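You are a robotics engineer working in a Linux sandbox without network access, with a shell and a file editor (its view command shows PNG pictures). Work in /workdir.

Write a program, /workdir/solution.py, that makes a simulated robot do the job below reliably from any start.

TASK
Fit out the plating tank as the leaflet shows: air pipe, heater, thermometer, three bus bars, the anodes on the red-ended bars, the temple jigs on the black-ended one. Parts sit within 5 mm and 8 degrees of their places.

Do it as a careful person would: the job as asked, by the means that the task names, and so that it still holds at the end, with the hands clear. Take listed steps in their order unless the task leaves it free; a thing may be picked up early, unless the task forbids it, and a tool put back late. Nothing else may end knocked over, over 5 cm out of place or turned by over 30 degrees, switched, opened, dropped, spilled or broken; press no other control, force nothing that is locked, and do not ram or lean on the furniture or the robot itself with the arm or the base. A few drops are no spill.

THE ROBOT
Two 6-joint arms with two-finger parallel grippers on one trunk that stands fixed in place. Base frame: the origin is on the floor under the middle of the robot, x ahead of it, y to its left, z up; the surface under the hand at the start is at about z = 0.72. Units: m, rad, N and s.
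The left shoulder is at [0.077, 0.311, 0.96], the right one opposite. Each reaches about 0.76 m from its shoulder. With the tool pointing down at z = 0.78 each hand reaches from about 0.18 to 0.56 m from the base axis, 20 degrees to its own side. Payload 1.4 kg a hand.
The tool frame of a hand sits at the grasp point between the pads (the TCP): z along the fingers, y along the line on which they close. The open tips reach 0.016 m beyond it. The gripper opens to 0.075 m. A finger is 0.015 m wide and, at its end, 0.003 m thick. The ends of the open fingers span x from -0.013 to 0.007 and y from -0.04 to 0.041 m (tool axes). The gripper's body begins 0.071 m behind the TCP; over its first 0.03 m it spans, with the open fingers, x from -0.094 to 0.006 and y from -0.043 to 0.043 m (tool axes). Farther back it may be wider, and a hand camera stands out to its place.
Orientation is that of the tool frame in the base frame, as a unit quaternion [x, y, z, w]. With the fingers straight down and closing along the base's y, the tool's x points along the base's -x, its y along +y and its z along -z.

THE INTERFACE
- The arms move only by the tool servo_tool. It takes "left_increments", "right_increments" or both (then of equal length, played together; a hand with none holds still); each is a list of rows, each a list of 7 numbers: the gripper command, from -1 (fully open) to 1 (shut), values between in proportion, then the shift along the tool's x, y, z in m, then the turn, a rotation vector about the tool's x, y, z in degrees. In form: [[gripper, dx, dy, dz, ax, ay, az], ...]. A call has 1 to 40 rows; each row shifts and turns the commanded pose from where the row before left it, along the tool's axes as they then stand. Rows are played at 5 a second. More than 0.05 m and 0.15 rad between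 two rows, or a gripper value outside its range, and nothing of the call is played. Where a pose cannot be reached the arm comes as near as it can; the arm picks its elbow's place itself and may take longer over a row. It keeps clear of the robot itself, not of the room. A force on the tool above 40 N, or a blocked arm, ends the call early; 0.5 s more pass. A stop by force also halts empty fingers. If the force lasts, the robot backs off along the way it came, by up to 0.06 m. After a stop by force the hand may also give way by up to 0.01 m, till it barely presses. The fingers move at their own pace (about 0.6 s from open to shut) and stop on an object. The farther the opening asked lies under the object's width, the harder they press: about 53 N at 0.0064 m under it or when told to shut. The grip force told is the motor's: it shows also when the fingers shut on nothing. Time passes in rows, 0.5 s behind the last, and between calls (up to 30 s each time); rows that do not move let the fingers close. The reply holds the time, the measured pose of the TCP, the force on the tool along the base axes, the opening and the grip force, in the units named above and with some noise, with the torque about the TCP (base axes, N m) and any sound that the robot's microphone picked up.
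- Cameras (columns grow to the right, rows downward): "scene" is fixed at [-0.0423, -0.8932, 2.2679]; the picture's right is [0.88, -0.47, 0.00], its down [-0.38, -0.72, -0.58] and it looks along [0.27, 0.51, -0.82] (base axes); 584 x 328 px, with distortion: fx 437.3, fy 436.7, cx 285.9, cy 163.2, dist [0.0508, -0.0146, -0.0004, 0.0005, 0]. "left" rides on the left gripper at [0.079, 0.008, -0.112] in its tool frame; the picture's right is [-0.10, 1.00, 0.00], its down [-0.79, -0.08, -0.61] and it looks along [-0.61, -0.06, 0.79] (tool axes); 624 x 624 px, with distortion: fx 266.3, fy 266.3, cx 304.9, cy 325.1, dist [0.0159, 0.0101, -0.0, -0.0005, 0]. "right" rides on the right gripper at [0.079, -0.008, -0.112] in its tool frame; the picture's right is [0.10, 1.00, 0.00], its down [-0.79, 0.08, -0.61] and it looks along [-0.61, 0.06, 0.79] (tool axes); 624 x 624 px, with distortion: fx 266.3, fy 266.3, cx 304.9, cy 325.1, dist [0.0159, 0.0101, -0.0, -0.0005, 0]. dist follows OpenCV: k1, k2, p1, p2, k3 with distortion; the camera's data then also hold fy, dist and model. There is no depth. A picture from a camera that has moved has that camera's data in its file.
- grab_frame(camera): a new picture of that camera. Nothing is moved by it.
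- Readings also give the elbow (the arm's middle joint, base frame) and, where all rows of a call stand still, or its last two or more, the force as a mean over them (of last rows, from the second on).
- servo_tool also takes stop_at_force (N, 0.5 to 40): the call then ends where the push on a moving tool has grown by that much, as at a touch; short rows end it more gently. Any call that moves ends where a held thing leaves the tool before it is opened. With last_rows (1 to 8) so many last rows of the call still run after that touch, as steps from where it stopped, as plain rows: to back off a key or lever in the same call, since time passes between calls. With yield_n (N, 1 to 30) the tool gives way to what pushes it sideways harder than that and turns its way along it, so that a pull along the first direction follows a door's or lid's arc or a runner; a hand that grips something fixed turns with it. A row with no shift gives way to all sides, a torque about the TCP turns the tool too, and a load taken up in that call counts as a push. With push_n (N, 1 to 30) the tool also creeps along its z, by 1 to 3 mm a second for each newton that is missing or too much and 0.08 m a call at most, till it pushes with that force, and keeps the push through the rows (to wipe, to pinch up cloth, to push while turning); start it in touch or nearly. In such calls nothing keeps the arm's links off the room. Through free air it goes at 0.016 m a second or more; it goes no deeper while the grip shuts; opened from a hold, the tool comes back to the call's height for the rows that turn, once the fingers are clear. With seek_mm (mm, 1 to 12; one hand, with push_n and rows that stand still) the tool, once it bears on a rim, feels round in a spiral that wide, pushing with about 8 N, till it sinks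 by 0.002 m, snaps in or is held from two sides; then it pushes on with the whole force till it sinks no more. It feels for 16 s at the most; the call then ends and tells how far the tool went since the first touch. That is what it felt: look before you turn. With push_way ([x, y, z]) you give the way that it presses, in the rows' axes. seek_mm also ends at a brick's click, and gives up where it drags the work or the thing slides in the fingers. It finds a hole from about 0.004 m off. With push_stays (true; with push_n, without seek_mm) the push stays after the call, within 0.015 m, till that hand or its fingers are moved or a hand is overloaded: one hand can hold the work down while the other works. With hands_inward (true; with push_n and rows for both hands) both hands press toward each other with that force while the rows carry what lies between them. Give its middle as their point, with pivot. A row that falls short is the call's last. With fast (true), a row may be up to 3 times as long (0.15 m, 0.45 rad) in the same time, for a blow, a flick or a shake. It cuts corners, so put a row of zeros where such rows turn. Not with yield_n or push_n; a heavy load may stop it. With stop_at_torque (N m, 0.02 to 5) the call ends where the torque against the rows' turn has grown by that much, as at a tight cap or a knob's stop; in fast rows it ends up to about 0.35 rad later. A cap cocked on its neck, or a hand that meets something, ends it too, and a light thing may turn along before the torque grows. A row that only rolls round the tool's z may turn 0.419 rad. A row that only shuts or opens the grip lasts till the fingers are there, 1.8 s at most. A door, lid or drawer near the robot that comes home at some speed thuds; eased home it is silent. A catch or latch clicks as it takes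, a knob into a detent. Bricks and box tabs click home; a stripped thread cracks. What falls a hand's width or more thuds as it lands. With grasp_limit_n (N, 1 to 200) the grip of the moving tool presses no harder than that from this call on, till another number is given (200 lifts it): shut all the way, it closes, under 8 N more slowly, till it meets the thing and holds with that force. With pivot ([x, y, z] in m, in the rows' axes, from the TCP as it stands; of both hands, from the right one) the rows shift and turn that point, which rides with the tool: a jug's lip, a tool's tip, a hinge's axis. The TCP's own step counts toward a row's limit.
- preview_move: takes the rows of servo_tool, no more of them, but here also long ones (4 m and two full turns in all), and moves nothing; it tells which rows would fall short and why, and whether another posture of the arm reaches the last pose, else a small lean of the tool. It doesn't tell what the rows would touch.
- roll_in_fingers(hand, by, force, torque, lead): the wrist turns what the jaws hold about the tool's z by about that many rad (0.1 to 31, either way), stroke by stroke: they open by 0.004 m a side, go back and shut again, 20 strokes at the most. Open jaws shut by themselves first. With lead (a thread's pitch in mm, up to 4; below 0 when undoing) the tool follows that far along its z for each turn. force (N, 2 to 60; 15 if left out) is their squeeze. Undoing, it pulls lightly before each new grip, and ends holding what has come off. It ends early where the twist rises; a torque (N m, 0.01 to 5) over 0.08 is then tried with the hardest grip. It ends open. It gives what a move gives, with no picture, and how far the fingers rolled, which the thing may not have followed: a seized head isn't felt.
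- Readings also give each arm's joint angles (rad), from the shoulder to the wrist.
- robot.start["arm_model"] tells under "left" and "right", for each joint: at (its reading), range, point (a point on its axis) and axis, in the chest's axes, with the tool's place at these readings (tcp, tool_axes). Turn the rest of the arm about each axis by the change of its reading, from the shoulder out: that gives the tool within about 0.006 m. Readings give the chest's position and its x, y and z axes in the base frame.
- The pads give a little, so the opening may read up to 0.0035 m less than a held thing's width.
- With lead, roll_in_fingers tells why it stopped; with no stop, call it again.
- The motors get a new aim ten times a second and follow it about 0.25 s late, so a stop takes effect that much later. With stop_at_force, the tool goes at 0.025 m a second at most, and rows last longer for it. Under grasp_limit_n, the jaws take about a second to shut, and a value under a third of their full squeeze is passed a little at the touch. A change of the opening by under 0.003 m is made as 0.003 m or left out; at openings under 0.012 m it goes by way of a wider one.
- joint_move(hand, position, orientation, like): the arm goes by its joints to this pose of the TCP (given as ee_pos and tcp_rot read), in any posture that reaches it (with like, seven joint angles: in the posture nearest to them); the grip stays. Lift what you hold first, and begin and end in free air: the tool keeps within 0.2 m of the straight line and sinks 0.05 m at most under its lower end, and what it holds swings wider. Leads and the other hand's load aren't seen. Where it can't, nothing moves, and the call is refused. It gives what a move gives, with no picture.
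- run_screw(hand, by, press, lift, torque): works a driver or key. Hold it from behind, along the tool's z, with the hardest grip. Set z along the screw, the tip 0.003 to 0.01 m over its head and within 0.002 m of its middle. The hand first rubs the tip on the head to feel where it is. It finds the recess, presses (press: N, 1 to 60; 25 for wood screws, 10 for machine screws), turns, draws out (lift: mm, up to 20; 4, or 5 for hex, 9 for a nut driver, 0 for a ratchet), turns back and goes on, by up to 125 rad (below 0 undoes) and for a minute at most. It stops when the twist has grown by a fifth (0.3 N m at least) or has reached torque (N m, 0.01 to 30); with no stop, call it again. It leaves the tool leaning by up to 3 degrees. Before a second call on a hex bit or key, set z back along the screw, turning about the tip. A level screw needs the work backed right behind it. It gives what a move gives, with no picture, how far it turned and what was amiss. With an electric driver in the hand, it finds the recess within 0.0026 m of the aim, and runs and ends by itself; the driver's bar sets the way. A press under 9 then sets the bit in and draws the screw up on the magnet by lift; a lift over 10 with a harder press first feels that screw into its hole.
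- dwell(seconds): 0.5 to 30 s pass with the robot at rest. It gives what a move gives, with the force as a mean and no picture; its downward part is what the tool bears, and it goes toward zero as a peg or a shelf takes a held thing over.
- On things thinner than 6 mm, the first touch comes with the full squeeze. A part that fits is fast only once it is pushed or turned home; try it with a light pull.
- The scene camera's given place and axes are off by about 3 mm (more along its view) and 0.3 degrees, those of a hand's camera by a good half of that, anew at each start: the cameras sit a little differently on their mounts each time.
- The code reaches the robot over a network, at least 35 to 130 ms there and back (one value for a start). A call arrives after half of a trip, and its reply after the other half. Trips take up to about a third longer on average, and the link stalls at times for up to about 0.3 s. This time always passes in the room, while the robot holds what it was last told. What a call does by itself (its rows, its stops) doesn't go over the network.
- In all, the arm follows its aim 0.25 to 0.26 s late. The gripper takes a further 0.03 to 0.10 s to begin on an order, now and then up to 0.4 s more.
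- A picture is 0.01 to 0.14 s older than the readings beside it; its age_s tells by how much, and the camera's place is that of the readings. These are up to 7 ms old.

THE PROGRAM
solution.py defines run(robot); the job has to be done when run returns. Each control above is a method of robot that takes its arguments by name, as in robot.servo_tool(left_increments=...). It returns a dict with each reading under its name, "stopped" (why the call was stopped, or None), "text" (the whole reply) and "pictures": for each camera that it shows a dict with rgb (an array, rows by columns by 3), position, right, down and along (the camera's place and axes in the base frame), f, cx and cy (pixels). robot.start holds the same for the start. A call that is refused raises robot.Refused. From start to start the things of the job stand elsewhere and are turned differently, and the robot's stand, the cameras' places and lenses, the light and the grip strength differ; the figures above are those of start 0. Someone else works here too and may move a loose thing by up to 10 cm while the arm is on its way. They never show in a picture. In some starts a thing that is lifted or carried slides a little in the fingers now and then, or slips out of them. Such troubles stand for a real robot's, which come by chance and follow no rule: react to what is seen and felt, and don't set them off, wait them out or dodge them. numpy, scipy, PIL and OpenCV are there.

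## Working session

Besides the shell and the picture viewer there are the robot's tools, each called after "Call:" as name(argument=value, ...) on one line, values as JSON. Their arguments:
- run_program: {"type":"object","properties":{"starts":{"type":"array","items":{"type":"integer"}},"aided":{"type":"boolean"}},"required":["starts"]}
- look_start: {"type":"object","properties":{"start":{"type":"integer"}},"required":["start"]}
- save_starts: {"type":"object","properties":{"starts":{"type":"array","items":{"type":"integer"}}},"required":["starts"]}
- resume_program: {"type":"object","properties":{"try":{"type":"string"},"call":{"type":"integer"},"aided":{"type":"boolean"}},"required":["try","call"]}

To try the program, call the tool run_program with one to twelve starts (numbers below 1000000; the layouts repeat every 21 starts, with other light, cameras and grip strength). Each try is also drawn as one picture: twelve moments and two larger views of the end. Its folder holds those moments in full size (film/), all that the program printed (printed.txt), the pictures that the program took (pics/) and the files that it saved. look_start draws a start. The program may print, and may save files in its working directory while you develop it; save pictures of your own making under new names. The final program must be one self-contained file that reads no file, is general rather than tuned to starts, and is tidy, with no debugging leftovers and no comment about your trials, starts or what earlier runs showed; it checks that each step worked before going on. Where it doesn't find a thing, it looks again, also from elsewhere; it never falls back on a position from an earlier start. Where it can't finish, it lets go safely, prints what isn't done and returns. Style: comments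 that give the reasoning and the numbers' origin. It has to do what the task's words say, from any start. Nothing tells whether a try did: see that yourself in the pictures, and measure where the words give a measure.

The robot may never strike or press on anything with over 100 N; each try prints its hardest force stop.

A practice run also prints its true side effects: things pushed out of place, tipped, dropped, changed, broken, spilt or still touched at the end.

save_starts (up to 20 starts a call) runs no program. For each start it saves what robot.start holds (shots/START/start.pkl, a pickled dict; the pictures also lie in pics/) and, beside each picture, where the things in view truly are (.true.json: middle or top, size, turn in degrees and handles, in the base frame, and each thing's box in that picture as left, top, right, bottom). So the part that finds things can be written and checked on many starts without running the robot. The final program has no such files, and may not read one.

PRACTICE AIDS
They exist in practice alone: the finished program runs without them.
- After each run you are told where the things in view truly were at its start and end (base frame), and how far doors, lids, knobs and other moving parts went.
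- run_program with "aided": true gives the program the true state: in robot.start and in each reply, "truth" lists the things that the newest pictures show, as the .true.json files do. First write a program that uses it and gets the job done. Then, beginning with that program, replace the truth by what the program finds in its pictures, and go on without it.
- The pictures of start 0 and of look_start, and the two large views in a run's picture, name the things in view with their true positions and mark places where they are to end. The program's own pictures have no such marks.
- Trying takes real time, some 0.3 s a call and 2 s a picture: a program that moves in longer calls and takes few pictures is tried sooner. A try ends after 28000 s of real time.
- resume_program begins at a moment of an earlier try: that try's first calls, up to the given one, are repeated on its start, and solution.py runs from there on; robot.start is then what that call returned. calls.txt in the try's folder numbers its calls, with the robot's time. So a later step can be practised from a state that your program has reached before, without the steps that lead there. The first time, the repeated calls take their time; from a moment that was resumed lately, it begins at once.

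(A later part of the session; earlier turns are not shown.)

```bash
cd /workdir && cat src/30_vision.py src/40_linkage.py
```

```text
# --------------------------------------------------------------------- vision

BINS = 12  # edge directions, 15 degrees apart


def camera_pose(picture):
    axes = np.array([picture["right"], picture["down"], picture["along"]], float).T
    return pose(Rotation.from_matrix(axes).as_matrix(), picture["position"])


class View:
    """One undistorted picture with its edge points and the pose of its camera."""

    def __init__(self, picture):
        rgb = picture["rgb"]
        self.height, self.width = rgb.shape[:2]
        self.f = np.array([picture["f"], picture.get("fy", picture["f"])])
        self.c = np.array([picture["cx"], picture["cy"]])
        K = np.array([[self.f[0], 0, self.c[0]], [0, self.f[1], self.c[1]], [0, 0, 1]])
        mx, my = cv2.initUndistortRectifyMap(K, np.array(picture.get("dist", np.zeros(5)), float),
                                             None, K, (self.width, self.height), cv2.CV_32FC1)
        self.rgb = cv2.remap(rgb.astype(np.float32), mx, my, cv2.INTER_CUBIC,
                             borderMode=cv2.BORDER_REPLICATE).clip(1, 255)
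        self.usable = (mx > 3) & (my > 3) & (mx < self.width - 4) & (my < self.height - 4)
        self.pose = camera_pose(picture)
        self._find_edges()
        self._gaps, self._maps = None, {}

    def _find_edges(self):
        # The square root evens out the contrast of dark and bright things. Colour is
        # grainier than brightness, so it is smoothed more and counts for less.
        root = np.sqrt(self.rgb)
        grey = root @ np.float32([0.3, 0.55, 0.15])
        layers = [(grey, 0.8), (0.7 * (root[..., 0] - root[..., 1]), 1.1),
                  (0.5 * (root[..., 2] - grey), 1.1)]
        xx = yy = xy = 0
        for layer, sigma in layers:
            layer = cv2.GaussianBlur(layer, (0, 0), sigma)
            gx, gy = cv2.Scharr(layer, -1, 1, 0) / 32, cv2.Scharr(layer, -1, 0, 1) / 32
            xx, yy, xy = xx + gx * gx, yy + gy * gy, xy + gx * gy
        power = np.sqrt((xx + yy + np.hypot(xx - yy, 2 * xy)) / 2)
        angle = np.arctan2(2 * cv2.blur(xy, (3, 3)), cv2.blur(xx - yy, (3, 3))) / 2
        nx, ny = np.cos(angle), np.sin(angle)
        x, y = np.meshgrid(np.arange(self.width, dtype=np.float32), np.arange(self.height, dtype=np.float32))
        ahead, behind = (cv2.remap(power, x + s * nx, y + s * ny, cv2.INTER_CUBIC) for s in (1, -1))
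        floor = max(2.8 * np.median(power), 0.05)  # most pixels show grain alone
        peak = (power > ahead) & (power >= behind) & (power > floor) & self.usable
        off = 0.5 * (behind - ahead)[peak] / (behind + ahead - 2 * power)[peak]
        self.edge_xy = np.c_[x[peak] + off * nx[peak], y[peak] + off * ny[peak]]
        self.edge_angle = angle[peak]
        self.edge_weight = np.minimum(power[peak] / (3 * floor), 1)
        self.tree = cKDTree(self._key(self.edge_xy, self.edge_angle))

    @staticmethod
    def _key(xy, angle):
        """Place and direction as one point, so that 15 degrees count as 2.5 pixels."""
        return np.c_[xy, 5 * np.cos(2 * angle), 5 * np.sin(2 * angle)]

    def match(self, xy, normal, within):
        """For each model point: way to the nearest like edge along the normal, and its weight."""
        angle = np.arctan2(normal[:, 1], normal[:, 0])
        gap, i = self.tree.query(self._key(xy, angle), distance_upper_bound=within + 3)
        i = np.where(np.isfinite(gap), i, 0)
        good = np.isfinite(gap) & (np.cos(2 * (self.edge_angle[i] - angle)) > 0.72)
        return ((self.edge_xy[i] - xy) * normal).sum(1), good * self.edge_weight[i]

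    def response(self, sigma):
        """Per direction, how near an edge is, less the local mean so that clutter earns nothing."""
        if self._gaps is None:
            x, y = np.round(self.edge_xy).astype(int).T
            self._gaps = []
            for k in range(BINS):
                near = (np.cos(2 * (self.edge_angle - k * np.pi / BINS)) > 0.88) & (self.edge_weight > 0.45)
                free = np.ones((self.height, self.width), np.uint8)
                free[y[near], x[near]] = 0
                self._gaps.append(np.minimum(cv2.distanceTransform(free, cv2.DIST_L2, 3), 99))
        if sigma not in self._maps:
            maps = [np.exp(np.float32(-0.5 / sigma ** 2) * gap * gap) for gap in self._gaps]
            self._maps[sigma] = np.array([(m - cv2.blur(m, (41, 41))) * self.usable for m in maps])
        return self._maps[sigma]

    def pixels(self, camera_points):
        return camera_points[..., :2] / np.maximum(camera_points[..., 2:], 1e-3) * self.f + self.c

    def project(self, points):
        return self.pixels(apply(inv(self.pose), points))

    def inside(self, xy):
        x, y = np.round(xy.clip(-1, 9999)).astype(int).T
        within = (x >= 0) & (y >= 0) & (x < self.width) & (y < self.height)
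        return within & self.usable[y * within, x * within]

    def outline(self, samples):
        """Camera-frame points, their pixels and their normals, for samples (point, tangent, radius)."""
        to_camera = inv(self.pose)
        p, t = apply(to_camera, samples[:, :3]), samples[:, 3:6] @ to_camera[:3, :3].T
        p = p + samples[:, 6:7] * unit(np.cross(t, p))
        along = t[:, :2] * p[:, 2:] - p[:, :2] * t[:, 2:]
        return p, self.pixels(p), unit(along[:, ::-1] * [-1, 1])

    def visible(self, things, others=()):
        """The edge samples of the things (shape, pose) that this view shows, in the room's frame."""
        samples = np.vstack([moved(shape.samples, M) for shape, M in things])
        p, xy, _ = self.outline(samples)
        tangent = samples[:, 3:6] @ self.pose[:3, :3]
        slant = np.linalg.norm(np.cross(tangent, unit(p)), axis=1)
        # Samples crowd together on far or foreshortened edges: keep one per 2 pixels or so.
        spacing = 2.5 * MM * slant * self.f[0] / np.maximum(p[:, 2], 1e-3)
        keep = (p[:, 2] > 0.02) & self.inside(xy) & (np.arange(len(p)) * 0.618 % 1 < spacing / 2)
        samples, points = samples[keep], apply(self.pose, p[keep])
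        keep = ~self.hidden(points, things) & ~self.hidden(points, others, 0.5 * MM)
        return samples[keep]

    def hidden(self, points, things, grow=-0.25 * MM):
        hidden = np.zeros(len(points), bool)
        eye = self.pose[:3, 3]
        ways = unit(points - eye)
        for shape, M in things:
            centre = apply(M, shape.centre) - eye
            ahead = np.maximum(ways @ centre, 0)
            near = ~hidden & (centre @ centre - ahead ** 2 < shape.size ** 2)
            if near.any():
                hidden[near] = shape.hides(apply(inv(M), eye), apply(inv(M), points[near]), grow)
        return hidden

    def hits(self, samples):
        """For each sample, how surely an edge lies within about a pixel of it: 0 to 1."""
        _, xy, normal = self.outline(samples)
        gap, weight = self.match(xy, normal, 1.5)
        return np.exp(-0.5 * (gap / 0.8) ** 2) * (weight > 0)

    def slopes(self, samples, frame):
        """Pixels and normals of the samples, and their gain along the normal per small motion of frame."""
        p, xy, normal = self.outline(samples)
        to_frame = inv(frame) @ self.pose
        pull = np.c_[normal * self.f, -(normal * (xy - self.c)).sum(1)] / p[:, 2:] @ to_frame[:3, :3].T
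        return xy, normal, np.c_[pull, np.cross(apply(to_frame, p), pull)]

    def fit(self, groups, frames, spread, x, scale):
        """Move each frame so that its group of samples lies on edges.

        spread is the covariance of all the motions beforehand, x a guess at them that is good
        to scale pixels. Returns the motions, their covariance, and the moved groups."""
        prior, local = np.linalg.inv(spread), [moved(samples, inv(M)) for samples, M in zip(groups, frames)]
        for scale in [s for s in (6, 3, 1.5) if s < 2 * scale] + [0.7]:
            for _ in range(5):
                poses = frames @ screw(x.reshape(-1, 6))
                groups = [moved(samples, M) for samples, M in zip(local, poses)]
                xy, normal, J = zip(*map(self.slopes, groups, poses))
                (gap, weight), J = self.match(np.vstack(xy), np.vstack(normal), 2.5 * scale), block_diag(*J)
                # Neighbouring samples share their errors, so each counts for a fifth.
                weight = 0.2 * weight / (1 + (gap / scale) ** 2) ** 2 / scale ** 2
                information = J.T * weight @ J + prior
                step = np.linalg.solve(information, J.T @ (weight * gap) - prior @ x)
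                x = x + step
                if np.abs(J @ step).max() < 0.1 * scale:
                    break
        return x, np.linalg.inv(information), groups

    def guesses(self, samples, frame, spread, count, budget=6000, within=np.inf):
        """The likeliest motions of frame as (score, motion, pixels to which it is good).

        They come from a grid over 2.5 standard deviations, laid out along the motions
        that show most in the picture and as fine as the budget allows. within says to
        how many pixels the frame's place in the picture is known already."""
        J, root = self.slopes(samples, frame)[2], np.linalg.cholesky(spread)
        axes = root @ np.linalg.eigh(root.T @ J.T @ J @ root)[1]
        # A motion may show in a few edges alone, such as the ends of a bar: go by those.
        gains, step = 0.6 * np.percentile(np.abs(J @ axes), 96, axis=0) + 1e-9, 2.0
        ranges = 1 / np.hypot(1 / gains, 1 / within)
        if ranges.max() < 1.2:
            return [(0.0, np.zeros(6), 1.5)]
        while np.prod(2 * (2.5 * ranges // step) + 1) > 2 * budget:
            step *= 1.4
        grid = np.stack(np.meshgrid(*[np.arange(-n, n + 1) for n in 2.5 * ranges // step]), -1).reshape(-1, 6)
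        grid = grid[np.linalg.norm(grid * step / ranges, axis=1) < 2.7]
        motions = grid * step / gains @ axes.T
        scores = self.scores(moved(samples, inv(frame)), frame @ screw(motions), self.response(0.6 * step))
        return [(scores[i], motions[i], 0.7 * step) for i in best_apart(scores, grid, 2.5, count)]

    def fine_guesses(self, samples, frame, spread, within):
        """The same, with a finer grid round each coarse guess."""
        result = []
        for score, x, scale in self.guesses(samples, frame, spread, 4, within=within):
            if scale > 2:
                there = frame @ screw(x)
                score, more, scale = self.guesses(moved(samples, there @ inv(frame)), there, spread, 1,
                                                  3000, 0.8 * scale)[0]
                x = x + more
            result.append((x, scale))
        return result

    def scores(self, samples, poses, maps):
        """For many poses at once, how well a thing's samples meet edges."""
        samples = samples[::len(samples) // 200 + 1]
        p = self.outline(moved(samples, poses[len(poses) // 2]))[0]
        p = apply(inv(poses[len(poses) // 2]) @ self.pose, p)
        ends = np.vstack([p, p + MM * samples[:, 3:6]])
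        ends = np.c_[ends, np.ones(len(ends))].T.astype(np.float32)
        lens = np.array([[self.f[0], 0, self.c[0]], [0, self.f[1], self.c[1]], [0, 0, 1]]) @ inv(self.pose)[:3]
        result, n = [], len(p)
        for batch in np.array_split((lens @ poses).astype(np.float32), len(poses) // 500 + 1):
            x, y, z = (batch.reshape(-1, 4) @ ends).reshape(len(batch), 3, -1).transpose(1, 0, 2)
            x, y = x / z.clip(1e-3), y / z.clip(1e-3)
            k = np.rint(np.arctan2(x[:, n:] - x[:, :n], y[:, :n] - y[:, n:]) * (BINS / np.pi)).astype(int) % BINS
            x, y = (np.rint(a[:, :n].clip(0, size - 1)).astype(int) for a, size in ((x, self.width), (y, self.height)))
            result.append(maps[k, y, x].mean(1))
        return np.concatenate(result)

    def colours(self, points, others=()):
        """The colours at those of the points that can be seen."""
        xy = self.project(points)
        x, y = np.round(xy[self.inside(xy) & ~self.hidden(points, others)]).astype(int).T
        return self.rgb[y, x]


def moved(samples, M):
    return np.c_[apply(M, samples[:, :3]), samples[:, 3:6] @ M[:3, :3].T, samples[:, 6]]


def best_apart(scores, grid, gap, count):
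    """Indices of the best scores whose grid points lie at least gap apart."""
    scores, chosen = scores.copy(), []
    while len(chosen) < count and np.isfinite(scores.max()):
        chosen.append(int(scores.argmax()))
        scores[np.linalg.norm(grid - grid[chosen[-1]], axis=1) < gap] = -np.inf
    return chosen
# ----------------------------------------------------------------- kinematics

def tool_pose(reading, side):
    return pose(Rotation.from_quat(reading[side + "_tcp_rot"]).as_matrix(), reading[side + "_ee_pos"])


class Linkage:
    """One arm in closed form. Its angles are azimuth, three pitches (down is positive),
    wrist yaw and roll; all are zero with the arm stretched out straight ahead."""

    AXES = "zyyyzx"
    JOINTS = [0, 1, 3, 4, 5, 6]  # the third of the seven listed joints is rigid
    TOOL_AXES = np.array([[0, 0, 1.0], [0, 1, 0], [-1, 0, 0]])

    def __init__(self, start, side):
        model = {key: np.array(value) for key, value in start["arm_model"][side].items()}
        chest = np.array(start["chest position"])
        point, axis = model["point"][self.JOINTS] + chest, unit(model["axis"][self.JOINTS])
        tool = pose(Rotation.from_matrix(model["tool_axes"].T).as_matrix(), model["tcp"] + chest)
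        wrist = point[5] + axis[5] * ((point[4] - point[5]) @ axis[5])
        self.base = np.r_[point[0, :2], point[1, 2]]
        self.lengths = np.linalg.norm(np.diff([self.base, *point[1:4], wrist], axis=0), axis=1)
        self.wrist = apply(inv(tool), wrist)
        self.at_start = self.angles(tool)
        self.signs = np.sign((self.chain(self.at_start)[2] * axis).sum(1))
        self.zero = model["at"][self.JOINTS] - self.signs * self.at_start
        self.limits = np.sort((model["range"][self.JOINTS].T - self.zero) * self.signs, axis=0)

    def chain(self, q):
        """The tool's pose, and a point on each joint's axis with its direction."""
        R, p, points, axes = np.eye(3), self.base, [], []
        for angle, name, length in zip(q, self.AXES, [*self.lengths, 0, 0]):
            k = "xyz".index(name)
            points.append(p)
            axes.append(R[:, k])
            R = R @ rot(np.eye(3)[k] * angle)
            p = p + length * R[:, 0]
        R = R @ self.TOOL_AXES
        return pose(R, p - R @ self.wrist), np.array(points), np.array(axes)

    def tool(self, q):
        return self.chain(q)[0]

    def jacobian(self, q):
        """Shift and turn of the tool, in base axes, for each joint."""
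        tool, points, axes = self.chain(q)
        return np.vstack([np.cross(axes, tool[:3, 3] - points).T, axes.T])

    def solve(self, tools):
        """Elbow-up angles for one pose or many, and the length left before the arm is straight."""
        offset, upper, fore, link = self.lengths
        R = tools[..., :3, :3]
        x, y, z = np.moveaxis(tools[..., :3, 3] + R @ self.wrist - self.base, -1, 0)
        azimuth = np.arctan2(y, x)
        c, s = np.cos(azimuth), np.sin(azimuth)
        along = R[..., 2]
        out, across = along[..., 0] * c + along[..., 1] * s, along[..., 1] * c - along[..., 0] * s
        pitch, yaw = np.arctan2(-along[..., 2], out), np.arcsin(across.clip(-1, 1))
        yaw_axis = np.stack([np.sin(pitch) * c, np.sin(pitch) * s, np.cos(pitch)], -1)
        roll = np.arctan2((R[..., 1] * yaw_axis).sum(-1), -(R[..., 0] * yaw_axis).sum(-1))
        r, z = np.hypot(x, y) - offset - link * np.cos(pitch), z + link * np.sin(pitch)
        span = np.hypot(r, z)
        elbow = np.arccos(((span ** 2 - upper ** 2 - fore ** 2) / (2 * upper * fore)).clip(-1, 1))
        shoulder = -np.arctan2(z, r) - np.arctan2(fore * np.sin(elbow), upper + fore * np.cos(elbow))
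        return np.stack([azimuth, shoulder, elbow, pitch - shoulder - elbow, yaw, roll], -1), upper + fore - span

    def angles(self, tools):
        return self.solve(tools)[0]

    def readings(self, q):
        """The seven joint readings that belong to these angles."""
        return np.insert(self.zero + self.signs * q, 2, 0.0)
```

```bash
cd /workdir && cat src/50_belief.py src/55_arm.py
```

```text
# --------------------------------------------------------------------- belief
#
# The hands lie millimetres and degrees from where the motors say, and the fits are to a
# millimetre. So one Kalman filter holds all that is uncertain: each arm's errors, the
# camera mounts, and the pose of every thing relative to whatever carries it. A picture
# measures a thing relative to a camera and so corrects everything between the two.

class Belief:
    def __init__(self):
        self.cov, self.frames = np.zeros((0, 0)), []

    def enrol(self, frame, sigmas):
        first = len(self.cov)
        self.cov = block_diag(self.cov, np.diag(sigmas ** 2))
        self.frames.append(frame)
        return slice(first, len(self.cov))

    def spread(self, J):
        return J @ self.cov @ J.T

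    def update(self, J, spread, change, narrowed):
        """Learn that J @ error, with covariance spread so far, is change with covariance narrowed."""
        gain = np.linalg.solve(spread, J @ self.cov).T
        self.cov = self.cov - gain @ (spread - narrowed) @ gain.T
        self.cov = (self.cov + self.cov.T) / 2
        for frame in self.frames:
            frame.correct(gain[frame.slot] @ change)

    def fade(self, slot, keep, root):
        """Keep that share of what is known about these errors, and add fresh ones: root's columns."""
        scale = np.ones(len(self.cov))
        scale[slot] = keep
        self.cov = self.cov * scale * scale[:, None]
        self.cov[slot, slot] += root @ root.T

    def save(self):
        return self.cov, [(frame.parent, frame.value) for frame in self.frames]

    def restore(self, saved):
        self.cov = saved[0]
        for frame, (parent, value) in zip(self.frames, saved[1]):
            frame.parent, frame.value = parent, value


class Frame:
    """An uncertain pose (its value) relative to a parent frame, or to the base."""

    located = True

    def __init__(self, belief, parent, value, sigmas):
        self.belief, self.parent, self.value = belief, parent, value
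        self.slot = belief.enrol(self, sigmas)

    @property
    def pose(self):
        return self.parent.pose @ self.value if self.parent else self.value

    def jacobian(self):
        """How this frame moves in the base frame with each error that the belief holds."""
        J = self.parent.jacobian() if self.parent else np.zeros((6, len(self.belief.cov)))
        J[:, self.slot] = adjoint(self.pose)
        return J

    def relative_to(self, other):
        """The same, for its motion against another frame and in its own axes."""
        return adjoint(inv(self.pose)) @ (self.jacobian() - other.jacobian())

    def correct(self, error):
        self.value = self.value @ screw(error)

    def loosen(self, sigmas, axes=np.eye(4)):
        """It may have moved by so much along and about these axes, given in its own frame."""
        self.belief.fade(self.slot, 1, adjoint(axes) * sigmas)

    def assume(self, parent, value, sigmas):
        """Forget all about it and start from a guess."""
        self.parent, self.value = parent, value
        self.belief.fade(self.slot, 0, np.diag(sigmas))

    def hand_to(self, parent):
        """From now on it rides on another frame."""
        change = np.eye(len(self.belief.cov))
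        change[self.slot] = self.relative_to(parent)
        self.belief.cov = self.belief.spread(change)
        self.parent, self.value = parent, inv(parent.pose) @ self.pose


class Links(Frame):
    """The tool's pose as the links really stand. Its value is a list of joint errors (rad):
    fixed offsets, give under gravity, and play that changes as each joint moves.

    The figures are this type of arm's, from hand-camera pictures in many postures."""

    OFFSET = np.array([0.005, 0.006, 0.005, 0.04, 0.02, 0.05])
    GIVE = np.array([0, 1.2, 1.4, 5.3, 14.7, 0]) * 1e-3  # per N m
    GIVE_SPREAD = np.array([0.01, 0.3, 0.4, 1, 2.5, 4]) * 1e-3
    PLAY = np.array([0.003, 0.0022, 0.0015, 0.0025, 0.0025, 0.002])
    NOSE_UP = 0.95  # degrees: the readings allow for the mean sag

    def __init__(self, belief, linkage):
        shoulder = Frame(belief, None, pose(p=linkage.base) @ turn("y", -self.NOSE_UP), slack(1, 1, 1, 0.17, 0.17, 0.05))
        super().__init__(belief, shoulder, np.r_[np.zeros(6), self.GIVE, np.zeros(6)],
                         np.r_[self.OFFSET, self.GIVE_SPREAD, self.PLAY])
        self.linkage, self.q = linkage, linkage.at_start
        self._terms, self._cached = self.terms(self.q), (None, None, None)
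        # The readings are true in position, despite the offsets, with the tool pointing
        # down in the middle of its range.
        self.lever = linkage.jacobian(linkage.angles(hand_at((440, linkage.base[1] / MM, 850), 0, 0)))[:3]

    def terms(self, q):
        # Rough masses (kg) at elbow, wrist and gripper: their scale is part of the give.
        tool, points, axes = self.linkage.chain(q)
        torque = np.zeros(6)
        for place, mass, joints in ((points[2], 1.0, 2), (points[3], 0.6, 3), (points[4], 0.6, 4),
                                    (apply(tool, (-0.044, 0, -0.09)), 0.7, 6)):
            torque[:joints] += (np.cross(place - points, (0, 0, -9.8 * mass)) * axes).sum(1)[:joints]
        return np.hstack([np.eye(6), np.diag(torque), np.eye(6)])

    def read(self, q):
        """Take new motor angles. Play is taken up within about a degree of travel."""
        keep = np.exp(-np.abs(q - self.q) / 0.02)
        self.q, self._terms = q, self.terms(q)
        self.shake(keep)

    def shake(self, keep=0.0, size=1.0):
        self.value = np.r_[self.value[:12], keep * self.value[12:]]
        self.belief.fade(slice(self.slot.stop - 6, self.slot.stop), keep,
                         np.diag(size * self.PLAY * np.sqrt(1 - keep ** 2)))

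    @property
    def root(self):
        """Takes the linkage's own base frame to the true one."""
        return self.parent.pose @ pose(p=-self.linkage.base - self.lever @ self.value[:6])

    def chain(self):
        """The tool's true pose, and a point on each joint's axis with its direction."""
        if self._cached[0] is not self.value or self._cached[1] is not self.q:
            root, (tool, points, axes) = self.root, self.linkage.chain(self.q + self._terms @ self.value)
            self._cached = self.value, self.q, (root @ tool, apply(root, points), axes @ root[:3, :3].T)
        return self._cached[2]

    @property
    def pose(self):
        return self.chain()[0]

    def jacobian(self):
        _, points, axes = self.chain()
        J = self.parent.jacobian()
        J[:, self.slot] = np.c_[np.cross(points, axes), axes].T @ self._terms
        J[:3, self.slot.start:self.slot.start + 6] -= self.lever
        return J

    def correct(self, error):
        self.value = self.value + error

    def motors_for(self, tool):
        """The motor angles that put the links at this pose."""
        q = self.linkage.angles(inv(self.root) @ tool)
        return q - self.terms(q - self._terms @ self.value) @ self.value

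    def margin(self, tools):
        """How far the poses are inside the arm's range. A degree at a joint counts as 3 mm."""
        q, spare = self.linkage.solve(inv(self.root) @ tools)
        q = q - self.value[:6]
        room = np.minimum(q - self.linkage.limits[0], self.linkage.limits[1] - q).min(-1)
        return np.minimum(spare, 3 * MM * np.degrees(room))

    def nearest(self, q):
        """The nearest link angles that are 2 degrees inside the range, with the elbow still bent."""
        low, high = self.linkage.limits + self.value[:6] + np.radians([[2], [-2]])
        low[2] = np.radians(12)
        return q.clip(low, high)
# ------------------------------------------------------------------- the arms

class Trouble(Exception):
    """A step did not go as planned."""


class Stuck(Exception):
    """Trying again would not help."""


def raised(M, height):
    return shift(z=height) @ M


def subdivide(poses, step):
    """The poses after the first, with more between them at most step mm or step / 4 degrees apart."""
    result = []
    for A, B in zip(poses, poses[1:]):
        count = int(max(distance(A, B) / MM, 4 * angle_between(A, B)) / step) + 1
        result += [between(A, B, k / count) for k in range(1, count + 1)]
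    return result


class Arm:
    """Moves one hand to true poses, as far as the belief knows the arm's errors.

    Three poses are kept in the motors' terms: where they read, where they are meant to
    read (the aim), and the command. The command leads each joint by what its friction
    will cost, and adds trims that are learnt from the misses."""

    DRAG = np.array([1.5, 4, 4, 10, 11, 9]) * 1e-3  # rad by which a joint trails a slow command
    FINGERTIPS = np.array([[0, 0, 8 * MM]])

    def __init__(self, robot, belief, side):
        self.robot, self.side = robot, side
        self.linkage = Linkage(robot.start, side)
        self.links = Links(belief, self.linkage)
        self.hand = Frame(belief, self.links, np.eye(4), slack(0.5, 0.5, 0.5, 0.2, 0.2, 0.2))
        self.read = self.aim = self.command = self.linkage.tool(self.linkage.at_start)
        self.mount = inv(self.read) @ camera_pose(robot.start["pictures"][side])
        self.camera = Frame(belief, self.hand, self.mount, slack(1.2, 1.2, 2, 0.2, 0.2, 0.2))
        self.lead, self.joint_trim, self.trim = np.zeros(6), np.zeros(6), np.zeros(3)
        self.grip, self.opening = -1.0, robot.start[side + "_grip_width"] / MM
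        self.in_step = False  # whether self.command is exactly the robot's own commanded pose
        self.held = self.first_hold = None  # the part in the hand, and its pose there when it was taken

    def shapes(self):
        """Hand and arm as they stand now."""
        _, points, axes = self.links.chain()
        limbs = [(LIMB, pose(np.c_[way, axes[1], np.cross(way, axes[1])], a))
                 for a, way in zip(points[1:3], unit(np.diff(points[1:4], axis=0)))]
        return hand_shapes(self.hand.pose, self.opening) + limbs

    def note(self, reply):
        self.read, self.opening = tool_pose(reply, self.side), reply[self.side + "_grip_width"] / MM
        self.links.read(self.linkage.angles(self.read))

    def wait(self, seconds=0.5):
        self.note(self.robot.dwell(seconds=seconds))

    def picture(self):
        self.wait()
        # A picture's pose has more digits than a reading, so it serves as the reading.
        view = View(self.robot.grab_frame(camera=self.side)["pictures"][self.side])
        self.read = view.pose @ inv(self.mount)
        self.links.read(self.linkage.angles(self.read))
        return view

    def get_in_step(self):
        """Stay where the hand is, by a move after which the commanded pose is known exactly."""
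        here = self.read
        self.note(self.robot.joint_move(hand=self.side, position=here[:3, 3].tolist(),
                                        orientation=Rotation.from_matrix(here[:3, :3]).as_quat().tolist(),
                                        like=self.linkage.readings(self.linkage.angles(here)).tolist()))
        self.aim, self.command, self.in_step = here, here, True

    def play(self, commands, pace, **options):
        """Command these poses in turn, at pace mm a row. False if the robot stopped short."""
        way = [self.command] + subdivide([self.command] + commands, pace)
        for first in range(0, len(way) - 1, 40):
            stretch = way[first:first + 41]
            steps = [inv(A) @ B for A, B in zip(stretch, stretch[1:])]
            rows = [[self.grip, *D[:3, 3].tolist(), *np.degrees(rotvec(D)).tolist()] for D in steps]
            reply = self.robot.servo_tool(**{self.side + "_increments": rows}, **options)
            self.note(reply)
            if reply["stopped"]:
                # The robot leaves its command on the way, as far along as the tool got, unless it says otherwise.
                on_the_way = min(stretch[:1] + subdivide(stretch, 1), key=lambda M: distance(M, self.read))
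                self.command = self.read if "now the measured" in reply["stopped"] else on_the_way
                self.aim, self.in_step = self.read, False
                return False
            self.command = stretch[-1]
        return True

    def aim_at(self, tool):
        """Make this true pose the aim, and return the command for it."""
        q = self.links.motors_for(tool @ inv(self.hand.value))
        self.lead = (self.lead + 4 * (q - self.linkage.angles(self.aim)) / self.DRAG).clip(-1, 1)
        self.aim = self.linkage.tool(q)
        return pose(p=self.trim) @ self.linkage.tool(q + self.lead * self.DRAG + self.joint_trim)

    def miss(self, points):
        """The way from where these points of the hand are to their aim."""
        return apply(self.aim, points) - apply(self.read, points)

    def trim_wrist(self, gain):
        """Take back a share of the last miss in direction, and return that miss (rad)."""
        miss = self.linkage.angles(self.aim) - self.links.q
        miss = np.array([miss[1:4].sum(), miss[4], miss[5]])  # the three pitches add up
        self.joint_trim[3:] += gain * miss.clip(-0.03, 0.03)
        return np.abs(miss).max()

    def go(self, tools, pace=30):
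        """Straight from pose to pose, through free air. What it falls short by is mostly sag, and starts the trims."""
        self.trim, self.joint_trim = np.zeros(3), np.zeros(6)
        if not self.play([self.aim_at(tool) for tool in tools], pace):
            raise Trouble("the %s arm was stopped on its way" % self.side)
        self.trim_wrist(0.8)

    def step_to(self, tool, points):
        """One short, slow step that takes back 0.4 of the last miss of these points.

        Each step scatters by about half a millimetre, so taking back more would only add noise."""
        self.trim = (self.trim + 0.4 * self.miss(points).mean(0).clip(-3 * MM, 3 * MM)).clip(-10 * MM, 10 * MM)
        return self.play([self.aim_at(tool)], 12, stop_at_force=40)

    def settle(self, tool, points, within):
        """In free air, turn the hand to this pose and bring these points to within so many mm."""
        for _ in range(5):
            self.step_to(tool, points)
            if self.trim_wrist(0.4) < 0.012 and np.linalg.norm(self.miss(points), axis=1).max() < within * MM:
                break

    def creep(self, start, end, points, step):
        """From one pose to the next in short steps. False, and no longer pressing, if the hand is held back."""
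        way, free = unit(apply(end, points).mean(0) - apply(start, points).mean(0)), self.trim
        for tool in subdivide([start, end], step):
            for _ in range(4):
                moving = self.step_to(tool, points)
                # A sinking hand that is free hangs at or below its command, drag apart. One
                # that stays 3.5 mm above it is borne by something, with about 10 N.
                bare = self.linkage.tool(self.linkage.angles(self.aim) + self.joint_trim)
                if not moving or (way[2] < -0.5 and self.read[2, 3] - bare[2, 3] - self.trim[2] > 3.5 * MM):
                    self.trim = free
                    self.relax()
                    return False
                lag = self.miss(points).mean(0) @ way
                if lag < 3 * MM:
                    break
            free = self.trim if lag < 1.5 * MM else free
        return True

    def relax(self):
        """Stop pressing."""
        self.lead, self.aim = np.zeros(6), self.read
        self.play([self.aim_at(self.hand.pose)], 12)

    def open_to(self, width):
        """Set the fingers; 0 shuts them with full force."""
        self.grip = float(np.clip(1 - width / 37.5, -1, 1))
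        self.play([self.command] * 2, 12)
```

```bash
cd /workdir && cat src/60_scene.py src/70_planner.py
```

```text
# ------------------------------------------------------------ what stands where

ANYWHERE = slack(150, 150, 0.3, 0.1, 0.1, 30)
ASTRAY = slack(6, 6, 6, 8, 5, 5)  # a part that has missed its seat
FEWEST_SAMPLES = 20
# A thing that is where the fit puts it shows about 0.75 of its edges. Chance gives 0.25,
# and a fit that has slid along the thing's own long edges up to 0.6.
SEEN, SURE = 0.45, 0.62


class Thing(Frame):
    def __init__(self, table, name, shape):
        super().__init__(table.belief, table, np.eye(4), ANYWHERE)
        self.name, self.shape, self.lost = name, shape, True

    @property
    def located(self):
        return not self.lost and self.parent.located


class Part(Thing):
    """A thing that is to be fitted. Its home is where it is kept beforehand, its seat where it last rested."""

    def __init__(self, table, name, shape, home=None):
        super().__init__(table, name, shape)
        self.kind, self.home, self.seat = KINDS[name], home, None
        if home:
            self.rest_in(home)

    def rest_in(self, seat):
        self.assume(seat.fixture, seat.local @ turn("x", self.kind.hang), self.kind.play)
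        self.seat, self.lost = seat, False

    def sits_in(self, seat):
        """The task allows 5 mm and 8 degrees; some of that is kept back for errors of measurement."""
        resting = seat.pose @ turn("x", self.kind.hang)
        return (self.located and self.parent is seat.fixture
                and distance(self.pose, resting) < 4 * MM and angle_between(self.pose, resting) < 6)


class Seat:
    """A place for a part on a fixture, in mm from the fixture's origin or from another one."""

    def __init__(self, fixture, u, v, z, origin=np.eye(4)):
        self.fixture, self.u, self.v, self.z, self.origin = fixture, u, v, z, origin

    @property
    def local(self):
        return self.origin @ shift(self.u, self.v, self.z)

    @property
    def pose(self):
        return self.fixture.pose @ self.local


class BarSeat(Seat):
    """A hook's place on a bus bar in the tank. The bar has some play in its notches."""

    def __init__(self, tank, bar, u):
        super().__init__(tank, u, 0, 125.7)
        self.bar = bar

    @property
    def local(self):
        u, v, _ = apply(self.bar.value, (self.u * MM, 0, 7.7 * MM)) / MM
        return shift((u + self.u) / 2, v, self.z)


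class Scene:
    """The things on the table, and the means to find and measure them in pictures."""

    def __init__(self, belief, arms):
        self.belief, self.arms = belief, arms
        self.table = table = Frame(belief, None, np.eye(4), np.zeros(6))
        self.tank = Thing(table, "tank", TANK)
        self.anode_stand = Thing(table, "anode stand", ANODE_STAND)
        self.jig_stand = Thing(table, "jig stand", JIG_STAND)
        self.holder = Thing(table, "heater holder", HOLDER)
        self.rest = Thing(table, "bar rest", BAR_REST)
        self.pipe = Part(table, "air pipe", PIPE)
        self.heater = Part(table, "heater", HEATER, Seat(self.holder, -25, 0, 103.7))
        self.thermometer = Part(table, "thermometer", THERMOMETER, Seat(self.holder, 25, 0, 103.7))
        self.bars = [Part(table, "bus bar", BAR, Seat(self.rest, 0, v, 20)) for v in (30, 0, -30)]
        self.anodes = [Part(table, "anode", ANODE, Seat(self.anode_stand, u, v, 117.7))
                       for v in (-35, 35) for u in (37, -37)]
        self.jigs = [Part(table, "jig", JIG, Seat(self.jig_stand, 0, v, 117.7)) for v in (-35, 35)]
        self.fixtures = [self.tank, self.anode_stand, self.jig_stand, self.holder, self.rest]
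        self.things = [frame for frame in belief.frames if isinstance(frame, Thing)]

    def load_of(self, fixture):
        return [t for t in self.things if t.parent is fixture and not t.lost]

    def shapes(self, without=()):
        return [(t.shape, t.pose) for t in self.things if t.located and t not in without]

    def jostle(self, fixture):
        """Nothing is screwed down: a touch may shift a fixture a little, and its load within its play."""
        if fixture is not self.table:
            fixture.loosen(slack(0.6, 0.6, 0, 0, 0, 0.3))
            for part in self.load_of(fixture):
                part.loosen(0.25 * part.kind.play)

    # -- measuring

    def edges(self, view, camera, things):
        """For each of these things, the edge samples that the camera should see."""
        view.pose = camera.pose
        shapes, arms = {t: (t.shape, t.pose) for t in self.things if t.located}, [arm.shapes() for arm in self.arms]
        return {t: view.visible([(t.shape, t.pose)], sum(arms, [shapes[o] for o in shapes if o is not t]))
                for t in things}

    def hits(self, view, camera, things):
        return view.hits(np.vstack(list(self.edges(view, camera, things).values())))

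    def support(self, view, camera, things):
        """The share of their edges that the picture shows; 0 if too few are in sight to tell."""
        hits = self.hits(view, camera, things)
        return hits.mean() if len(hits) >= FEWEST_SAMPLES else 0.0

    def agreement(self, view, camera):
        """How many more edge samples of the whole scene the picture shows than chance would.

        Taken over everything, a thing gains nothing by borrowing the edges of what it hides."""
        return (self.hits(view, camera, [t for t in self.things if t.located]) - 0.35).sum()

    def spread(self, camera, things):
        """How the things' poses against the camera hang on the belief's errors, and their covariance.

        The added slack stands for the errors of the models themselves."""
        J = np.vstack([t.relative_to(camera) for t in things])
        return J, self.belief.spread(J) + np.diag(np.tile(slack(0.15, 0.15, 0.15, 0.07, 0.07, 0.07), len(things)) ** 2)

    def in_sight(self, view, camera, things):
        """Those of the things that show, the best seen first; their samples; their poses."""
        groups = self.edges(view, camera, things)
        things = sorted((t for t in things if len(groups[t]) >= FEWEST_SAMPLES), key=lambda t: -len(groups[t]))
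        return things, [groups[t] for t in things], np.array([t.pose for t in things])

    def observe(self, view, camera, things, within=np.inf):
        """Fit the things to a picture, all at once, and correct the belief by those that fit."""
        things, groups, frames = self.in_sight(view, camera, things)
        if not things:
            return
        # First guesses move them all as one, since it is the camera that is least sure.
        before, (J, spread) = self.belief.save(), self.spread(camera, things)
        fits = [view.fit(groups, frames, spread, spread[:, :6] @ np.linalg.solve(spread[:6, :6], guess), scale)
                for guess, scale in view.fine_guesses(np.vstack(groups), frames[0], spread[:6, :6], within)]
        x, _, groups = max(fits, key=lambda fit: view.hits(np.vstack(fit[2])).mean()
                           - 0.003 * fit[0] @ np.linalg.solve(spread, fit[0]))
        # From there other edges may be in sight, so the fit that counts starts afresh.
        # It is repeated without any thing that then proves doubtful.
        trusted = [t for t, samples in zip(things, groups) if view.hits(samples).mean() > SEEN - 0.1]
        while trusted:
            rows = np.repeat([t in trusted for t in things], 6)
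            self.belief.update(J[rows], spread[rows][:, rows], x[rows], spread[rows][:, rows])
            shown, groups, frames = self.in_sight(view, camera, trusted)
            if shown:
                J_there, spread_there = self.spread(camera, shown)
                more, narrowed, groups = view.fit(groups, frames, spread_there, np.zeros(len(J_there)), 1)
                shown = [t for t, samples in zip(shown, groups) if view.hits(samples).mean() > SEEN]
            if len(shown) == len(trusted):
                self.belief.update(J_there, spread_there, more, narrowed)
                return
            self.belief.restore(before)
            trusted = shown

    def observe_loose(self, view, camera, part, sigmas, axes=np.eye(4)):
        """Measure a part that has most likely kept its place, but may have slipped by so much.

        Six free numbers win some ten samples from grain and model errors alone: a slip must win more."""
        before = self.belief.save()
        self.observe(view, camera, [part])
        kept, needed = self.belief.save(), self.agreement(view, camera) + 10
        self.belief.restore(before)
        part.loosen(sigmas, axes)
        self.observe(view, camera, [part])
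        if self.agreement(view, camera) < needed:
            self.belief.restore(kept)
        return self.support(view, camera, [part])

    def tell_bars_apart(self, view, camera):
        """The bar with the least red end caps is the black one."""
        caps = np.array([(s * x, 0, 9.4) for s in (-1, 1) for x in range(140, 157, 4)]) * MM
        blinds = self.shapes(self.bars) + [s for arm in self.arms for s in arm.shapes()]
        view.pose = camera.pose
        colours = [view.colours(apply(bar.pose, caps), blinds) for bar in self.bars]
        if min(map(len, colours)) >= 4:
            redness = [np.median(c[:, 0] / c.sum(1)) for c in colours]
            if sorted(redness)[1] > min(redness) + 0.1:
                for bar, value in zip(self.bars, redness):
                    bar.shape = BLACK_BAR if value == min(redness) else RED_BAR

    def anchor(self, view, camera, without):
        """Measure all that is in sight, and follow what was moved.

        Returns, for the things on the table that show well, the share of their edges that were found."""
        self.observe(view, camera, [t for t in self.things if t.located and t not in without])
        supports = {}
        for thing in self.load_of(self.table):
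            hits = self.hits(view, camera, [thing] + self.load_of(thing))
            if len(hits) > 3 * FEWEST_SAMPLES:
                supports[thing] = self.follow(view, camera, thing, hits.mean())
        return supports

    # -- finding

    def follow(self, view, camera, thing, support):
        """If its fit is doubtful, take a clearly better one nearby or up to 10 cm away."""
        needed, last = max(SEEN, support) + 0.1, thing.pose
        around = [last @ shift(x, y) for x in (-80, 0, 80) for y in (-80, 0, 80)]
        for seeds, cell in (([last], slack(12, 12, 0.1, 0.1, 0.1, 4)), (around, slack(24, 24, 0.1, 0.1, 0.1, 12))):
            if support < SURE:
                support = self.search(view, camera, thing, seeds, cell, max(needed, support + 0.02)) or support
        return support

    def search(self, view, camera, thing, seeds, cell, needed):
        """Look for a thing standing on the table, in cells of this spread round the seed poses.

        Returns the share of its edges that were found, or None if that is less than needed."""
        before, was_lost, group = self.belief.save(), thing.lost, [thing] + self.load_of(thing)
        view.pose = camera.pose
        others = self.shapes(group)
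        blinds = others + [s for arm in self.arms for s in arm.shapes()]
        layout = [(t.shape, inv(thing.pose) @ t.pose) for t in group]
        candidates = []
        for seed in seeds:
            if not view.inside(view.project(apply(seed, thing.shape.corners))).any():
                continue
            samples = view.visible([(shape, seed @ M) for shape, M in layout], blinds)
            if len(samples) > 3 * FEWEST_SAMPLES:
                guesses = view.guesses(samples, seed, np.diag(cell ** 2), 2 if len(seeds) > 1 else 5, 1500)
                candidates += [(score * len(samples) ** 0.25, seed @ screw(x)) for score, x, _ in guesses]
        tried, best = [], (0, before)
        for _, M in sorted(candidates, key=lambda candidate: -candidate[0]):
            if len(tried) == 6 or best[0] > 0.75:
                break
            if any(distance(M, other) < 8 * MM and angle_between(M, other) < 6 for other in tried):
                continue
            if clearance([(thing.shape, M)], others) < -8 * MM:
                continue
            tried.append(M)
            thing.assume(self.table, on_table(*M[:2, 3], yaw_of(M)), ANYWHERE)
            thing.lost = False
            self.observe(view, camera, group, within=5)
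            # A few edges that peep out from behind something else prove little.
            hits = self.hits(view, camera, group)
            alone = len(view.visible([(t.shape, t.pose) for t in group]))
            support = hits.sum() / max(len(hits), 0.6 * alone, 4 * FEWEST_SAMPLES)
            best = max(best, (support, self.belief.save()), key=lambda result: result[0])
            self.belief.restore(before)
        found = best[0] >= needed
        self.belief.restore(best[1] if found else before)
        thing.lost = was_lost and not found
        if found and isinstance(thing, Part):
            thing.seat = Seat(self.table, 0, 0, 0, thing.value)
        return best[0] if found else None

    def search_table(self, view, camera, thing):
        """Anywhere within reach, turned up to 50 degrees either way from facing the robot."""
        seeds = [on_table(x, y, yaw) for x in (0.36, 0.48, 0.6) for y in np.arange(-0.54, 0.45, 0.12)
                 for yaw in (-123, -90, -57)]
        view.pose = camera.pose
        seeds = [M for M in seeds if view.inside(view.project(apply(M, [thing.shape.centre])))[0]]
        support = self.search(view, camera, thing, seeds, slack(36, 36, 0.1, 0.1, 0.1, 10), 0.5)
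        if support and support < 0.75:
            self.search(view, camera, thing, [thing.pose], slack(12, 12, 0.1, 0.1, 0.1, 4), support + 0.03)

    def search_seats(self, view, camera, part, seats):
        """Look for a lost part in or near these seats."""
        before, last = self.belief.save(), part.seat
        best = self.agreement(view, camera) + 15, before, None
        for seat, sigmas in itertools.product(seats, (2 * part.kind.play, ASTRAY, 2 * ASTRAY)):
            part.rest_in(seat)
            part.loosen(sigmas)
            self.observe(view, camera, [part])
            agreement = self.agreement(view, camera)
            if agreement > best[0] and self.support(view, camera, [part]) > SEEN + 0.1:
                best = agreement + 10, self.belief.save(), seat
            self.belief.restore(before)
        self.belief.restore(best[1])
        part.seat, part.lost = best[2] or last, best[2] is None
# ------------------------------------------------------------------- planning

# Which arm takes a part by which grip to which seat. For skew and lean, see Kind.
Plan = collections.namedtuple("Plan", "cost arm grip skew lean seat")


def poses_out(source, kind, seat):
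    return [source @ shift(u * np.sign(seat.u), v, height) for u, v, height, _ in kind.way_out]


def poses_in(seat, kind, lean):
    poses = [seat.pose @ shift(u * np.sign(seat.u), v, height) for u, v, height, _ in kind.way_in]
    for stop, depth in enumerate(kind.pivots):
        # A leaning bar cannot sink as far into its notches: 0.14 mm less a degree.
        poses[stop] = poses[stop] @ shift(z=0.14 * lean - depth) @ turn("x", lean) @ shift(z=depth)
    return poses


class Planner:
    def __init__(self, scene):
        self.scene = scene

    def obstacles(self, without):
        return self.scene.shapes(without) + [(FURNITURE, np.eye(4))]

    def transfer(self, part, seat, source=None):
        """The best plan to take the part from source to the seat, or None. With no source it is in a hand."""
        kind, options = part.kind, []
        if source is None:
            arms, grips, skews = [arm for arm in self.scene.arms if arm.held is part], inv(part.value)[None], (0,)
        else:
            arms, grips, skews = self.scene.arms, kind.grips, kind.skews
        tilts = np.degrees(np.arccos(-grips[:, 2, 2]))
        for arm, skew, lean in itertools.product(arms, skews, kind.leans):
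            poses = [] if source is None else poses_out(source @ turn("x", skew), kind, part.seat)
            tools = np.array(poses + poses_in(seat, kind, lean))[:, None] @ grips
            margin = arm.links.margin(tools).min(0)
            wrist_yaw = np.degrees(np.abs(arm.linkage.angles(tools)[..., 4])).max(0)
            # Prefer a hand that is near upright, straight on its arm and well inside its range.
            costs = np.abs(tilts - 25) / 10 + wrist_yaw / 30 + (skew + lean) / 5 + ((0.035 - margin).clip(0) / 0.012) ** 2
            options += [(Plan(costs[i], arm, grips[i], skew, lean, seat), i, tools[-1, i])
                        for i in np.flatnonzero(margin > (2 * MM if source is None else 6 * MM))]
        obstacles, best = self.obstacles([part]), None

        def gap(tool):
            """The fingertips should keep 4 mm from things, the rest of the hand 12 mm."""
            return min(3 * clearance(hand_shapes(tool, kind.opening)[1:], obstacles, 4 * MM),
                       clearance([(PALM, tool), (CAMERA, tool)], obstacles, 12 * MM))

        @functools.cache
        def gap_at_source(i, skew):
            return 12 * MM if source is None else gap(source @ turn("x", skew) @ grips[i])

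        for plan, i, seated in sorted(options, key=lambda option: option[0].cost):
            if best and plan.cost > best.cost:
                break
            least = gap_at_source(i, plan.skew) > 0 and min(gap_at_source(i, plan.skew), gap(seated))
            plan = plan._replace(cost=plan.cost + (12 * MM - least) / (2 * MM))
            if least > 0 and (not best or plan.cost < best.cost):
                best = plan
        return best

    def route(self, arm, goal):
        """Tool poses from where the hand is to the goal: up by the shoulder, across by the joints, down."""
        start, root = arm.hand.pose, arm.links.root
        obstacles = self.obstacles([arm.held])
        obstacles += [s for other in self.scene.arms if other is not arm
                      for s in other.shapes() + [(CAMERA, other.hand.pose)]]

        def gap(tool):
            load = [(arm.held.shape, tool @ arm.held.value)] if arm.held else []
            return clearance(hand_shapes(tool, arm.opening) + [(CAMERA, tool)] + load, obstacles, 25 * MM)

        def lifted(tool, height):
            q = arm.linkage.angles(inv(root) @ tool)
            angle = max(0, height - tool[2, 3]) / np.linalg.norm(tool[:2, 3] - root[:2, 3] - arm.linkage.base[:2])
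            return arm.links.nearest(q + angle * np.array([0, -1, 0, 0.5, 0, 0]))

        best, ends = (-np.inf, None), [(tool, gap(tool)) for tool in (start, goal)]
        for height in (0, 0.94, 0.97, 1.0, 1.03, 1.06, 1.1):
            corners = [lifted(start, 0), lifted(start, height), lifted(goal, height), lifted(goal, 0)]
            way = [root @ arm.linkage.tool(a + (b - a) * share) for a, b in zip(corners, corners[1:])
                   for share in np.linspace(0, 1, int(np.abs(b - a).max() / 0.04) + 2)[1:] if (a != b).any()]
            way = way or [start]
            # The gap may be as narrow as it is at either end, and must widen from there.
            spare = min(gap(tool) - min(20 * MM, *(g + 0.15 * distance(tool, end) - MM for end, g in ends))
                        for tool in way)
            best = max(best, (spare, way), key=lambda option: option[0])
            if spare >= 0:
                break
        if best[0] < -12 * MM:
            raise Trouble("no free way for the %s hand" % arm.side)
        return best[1]
```

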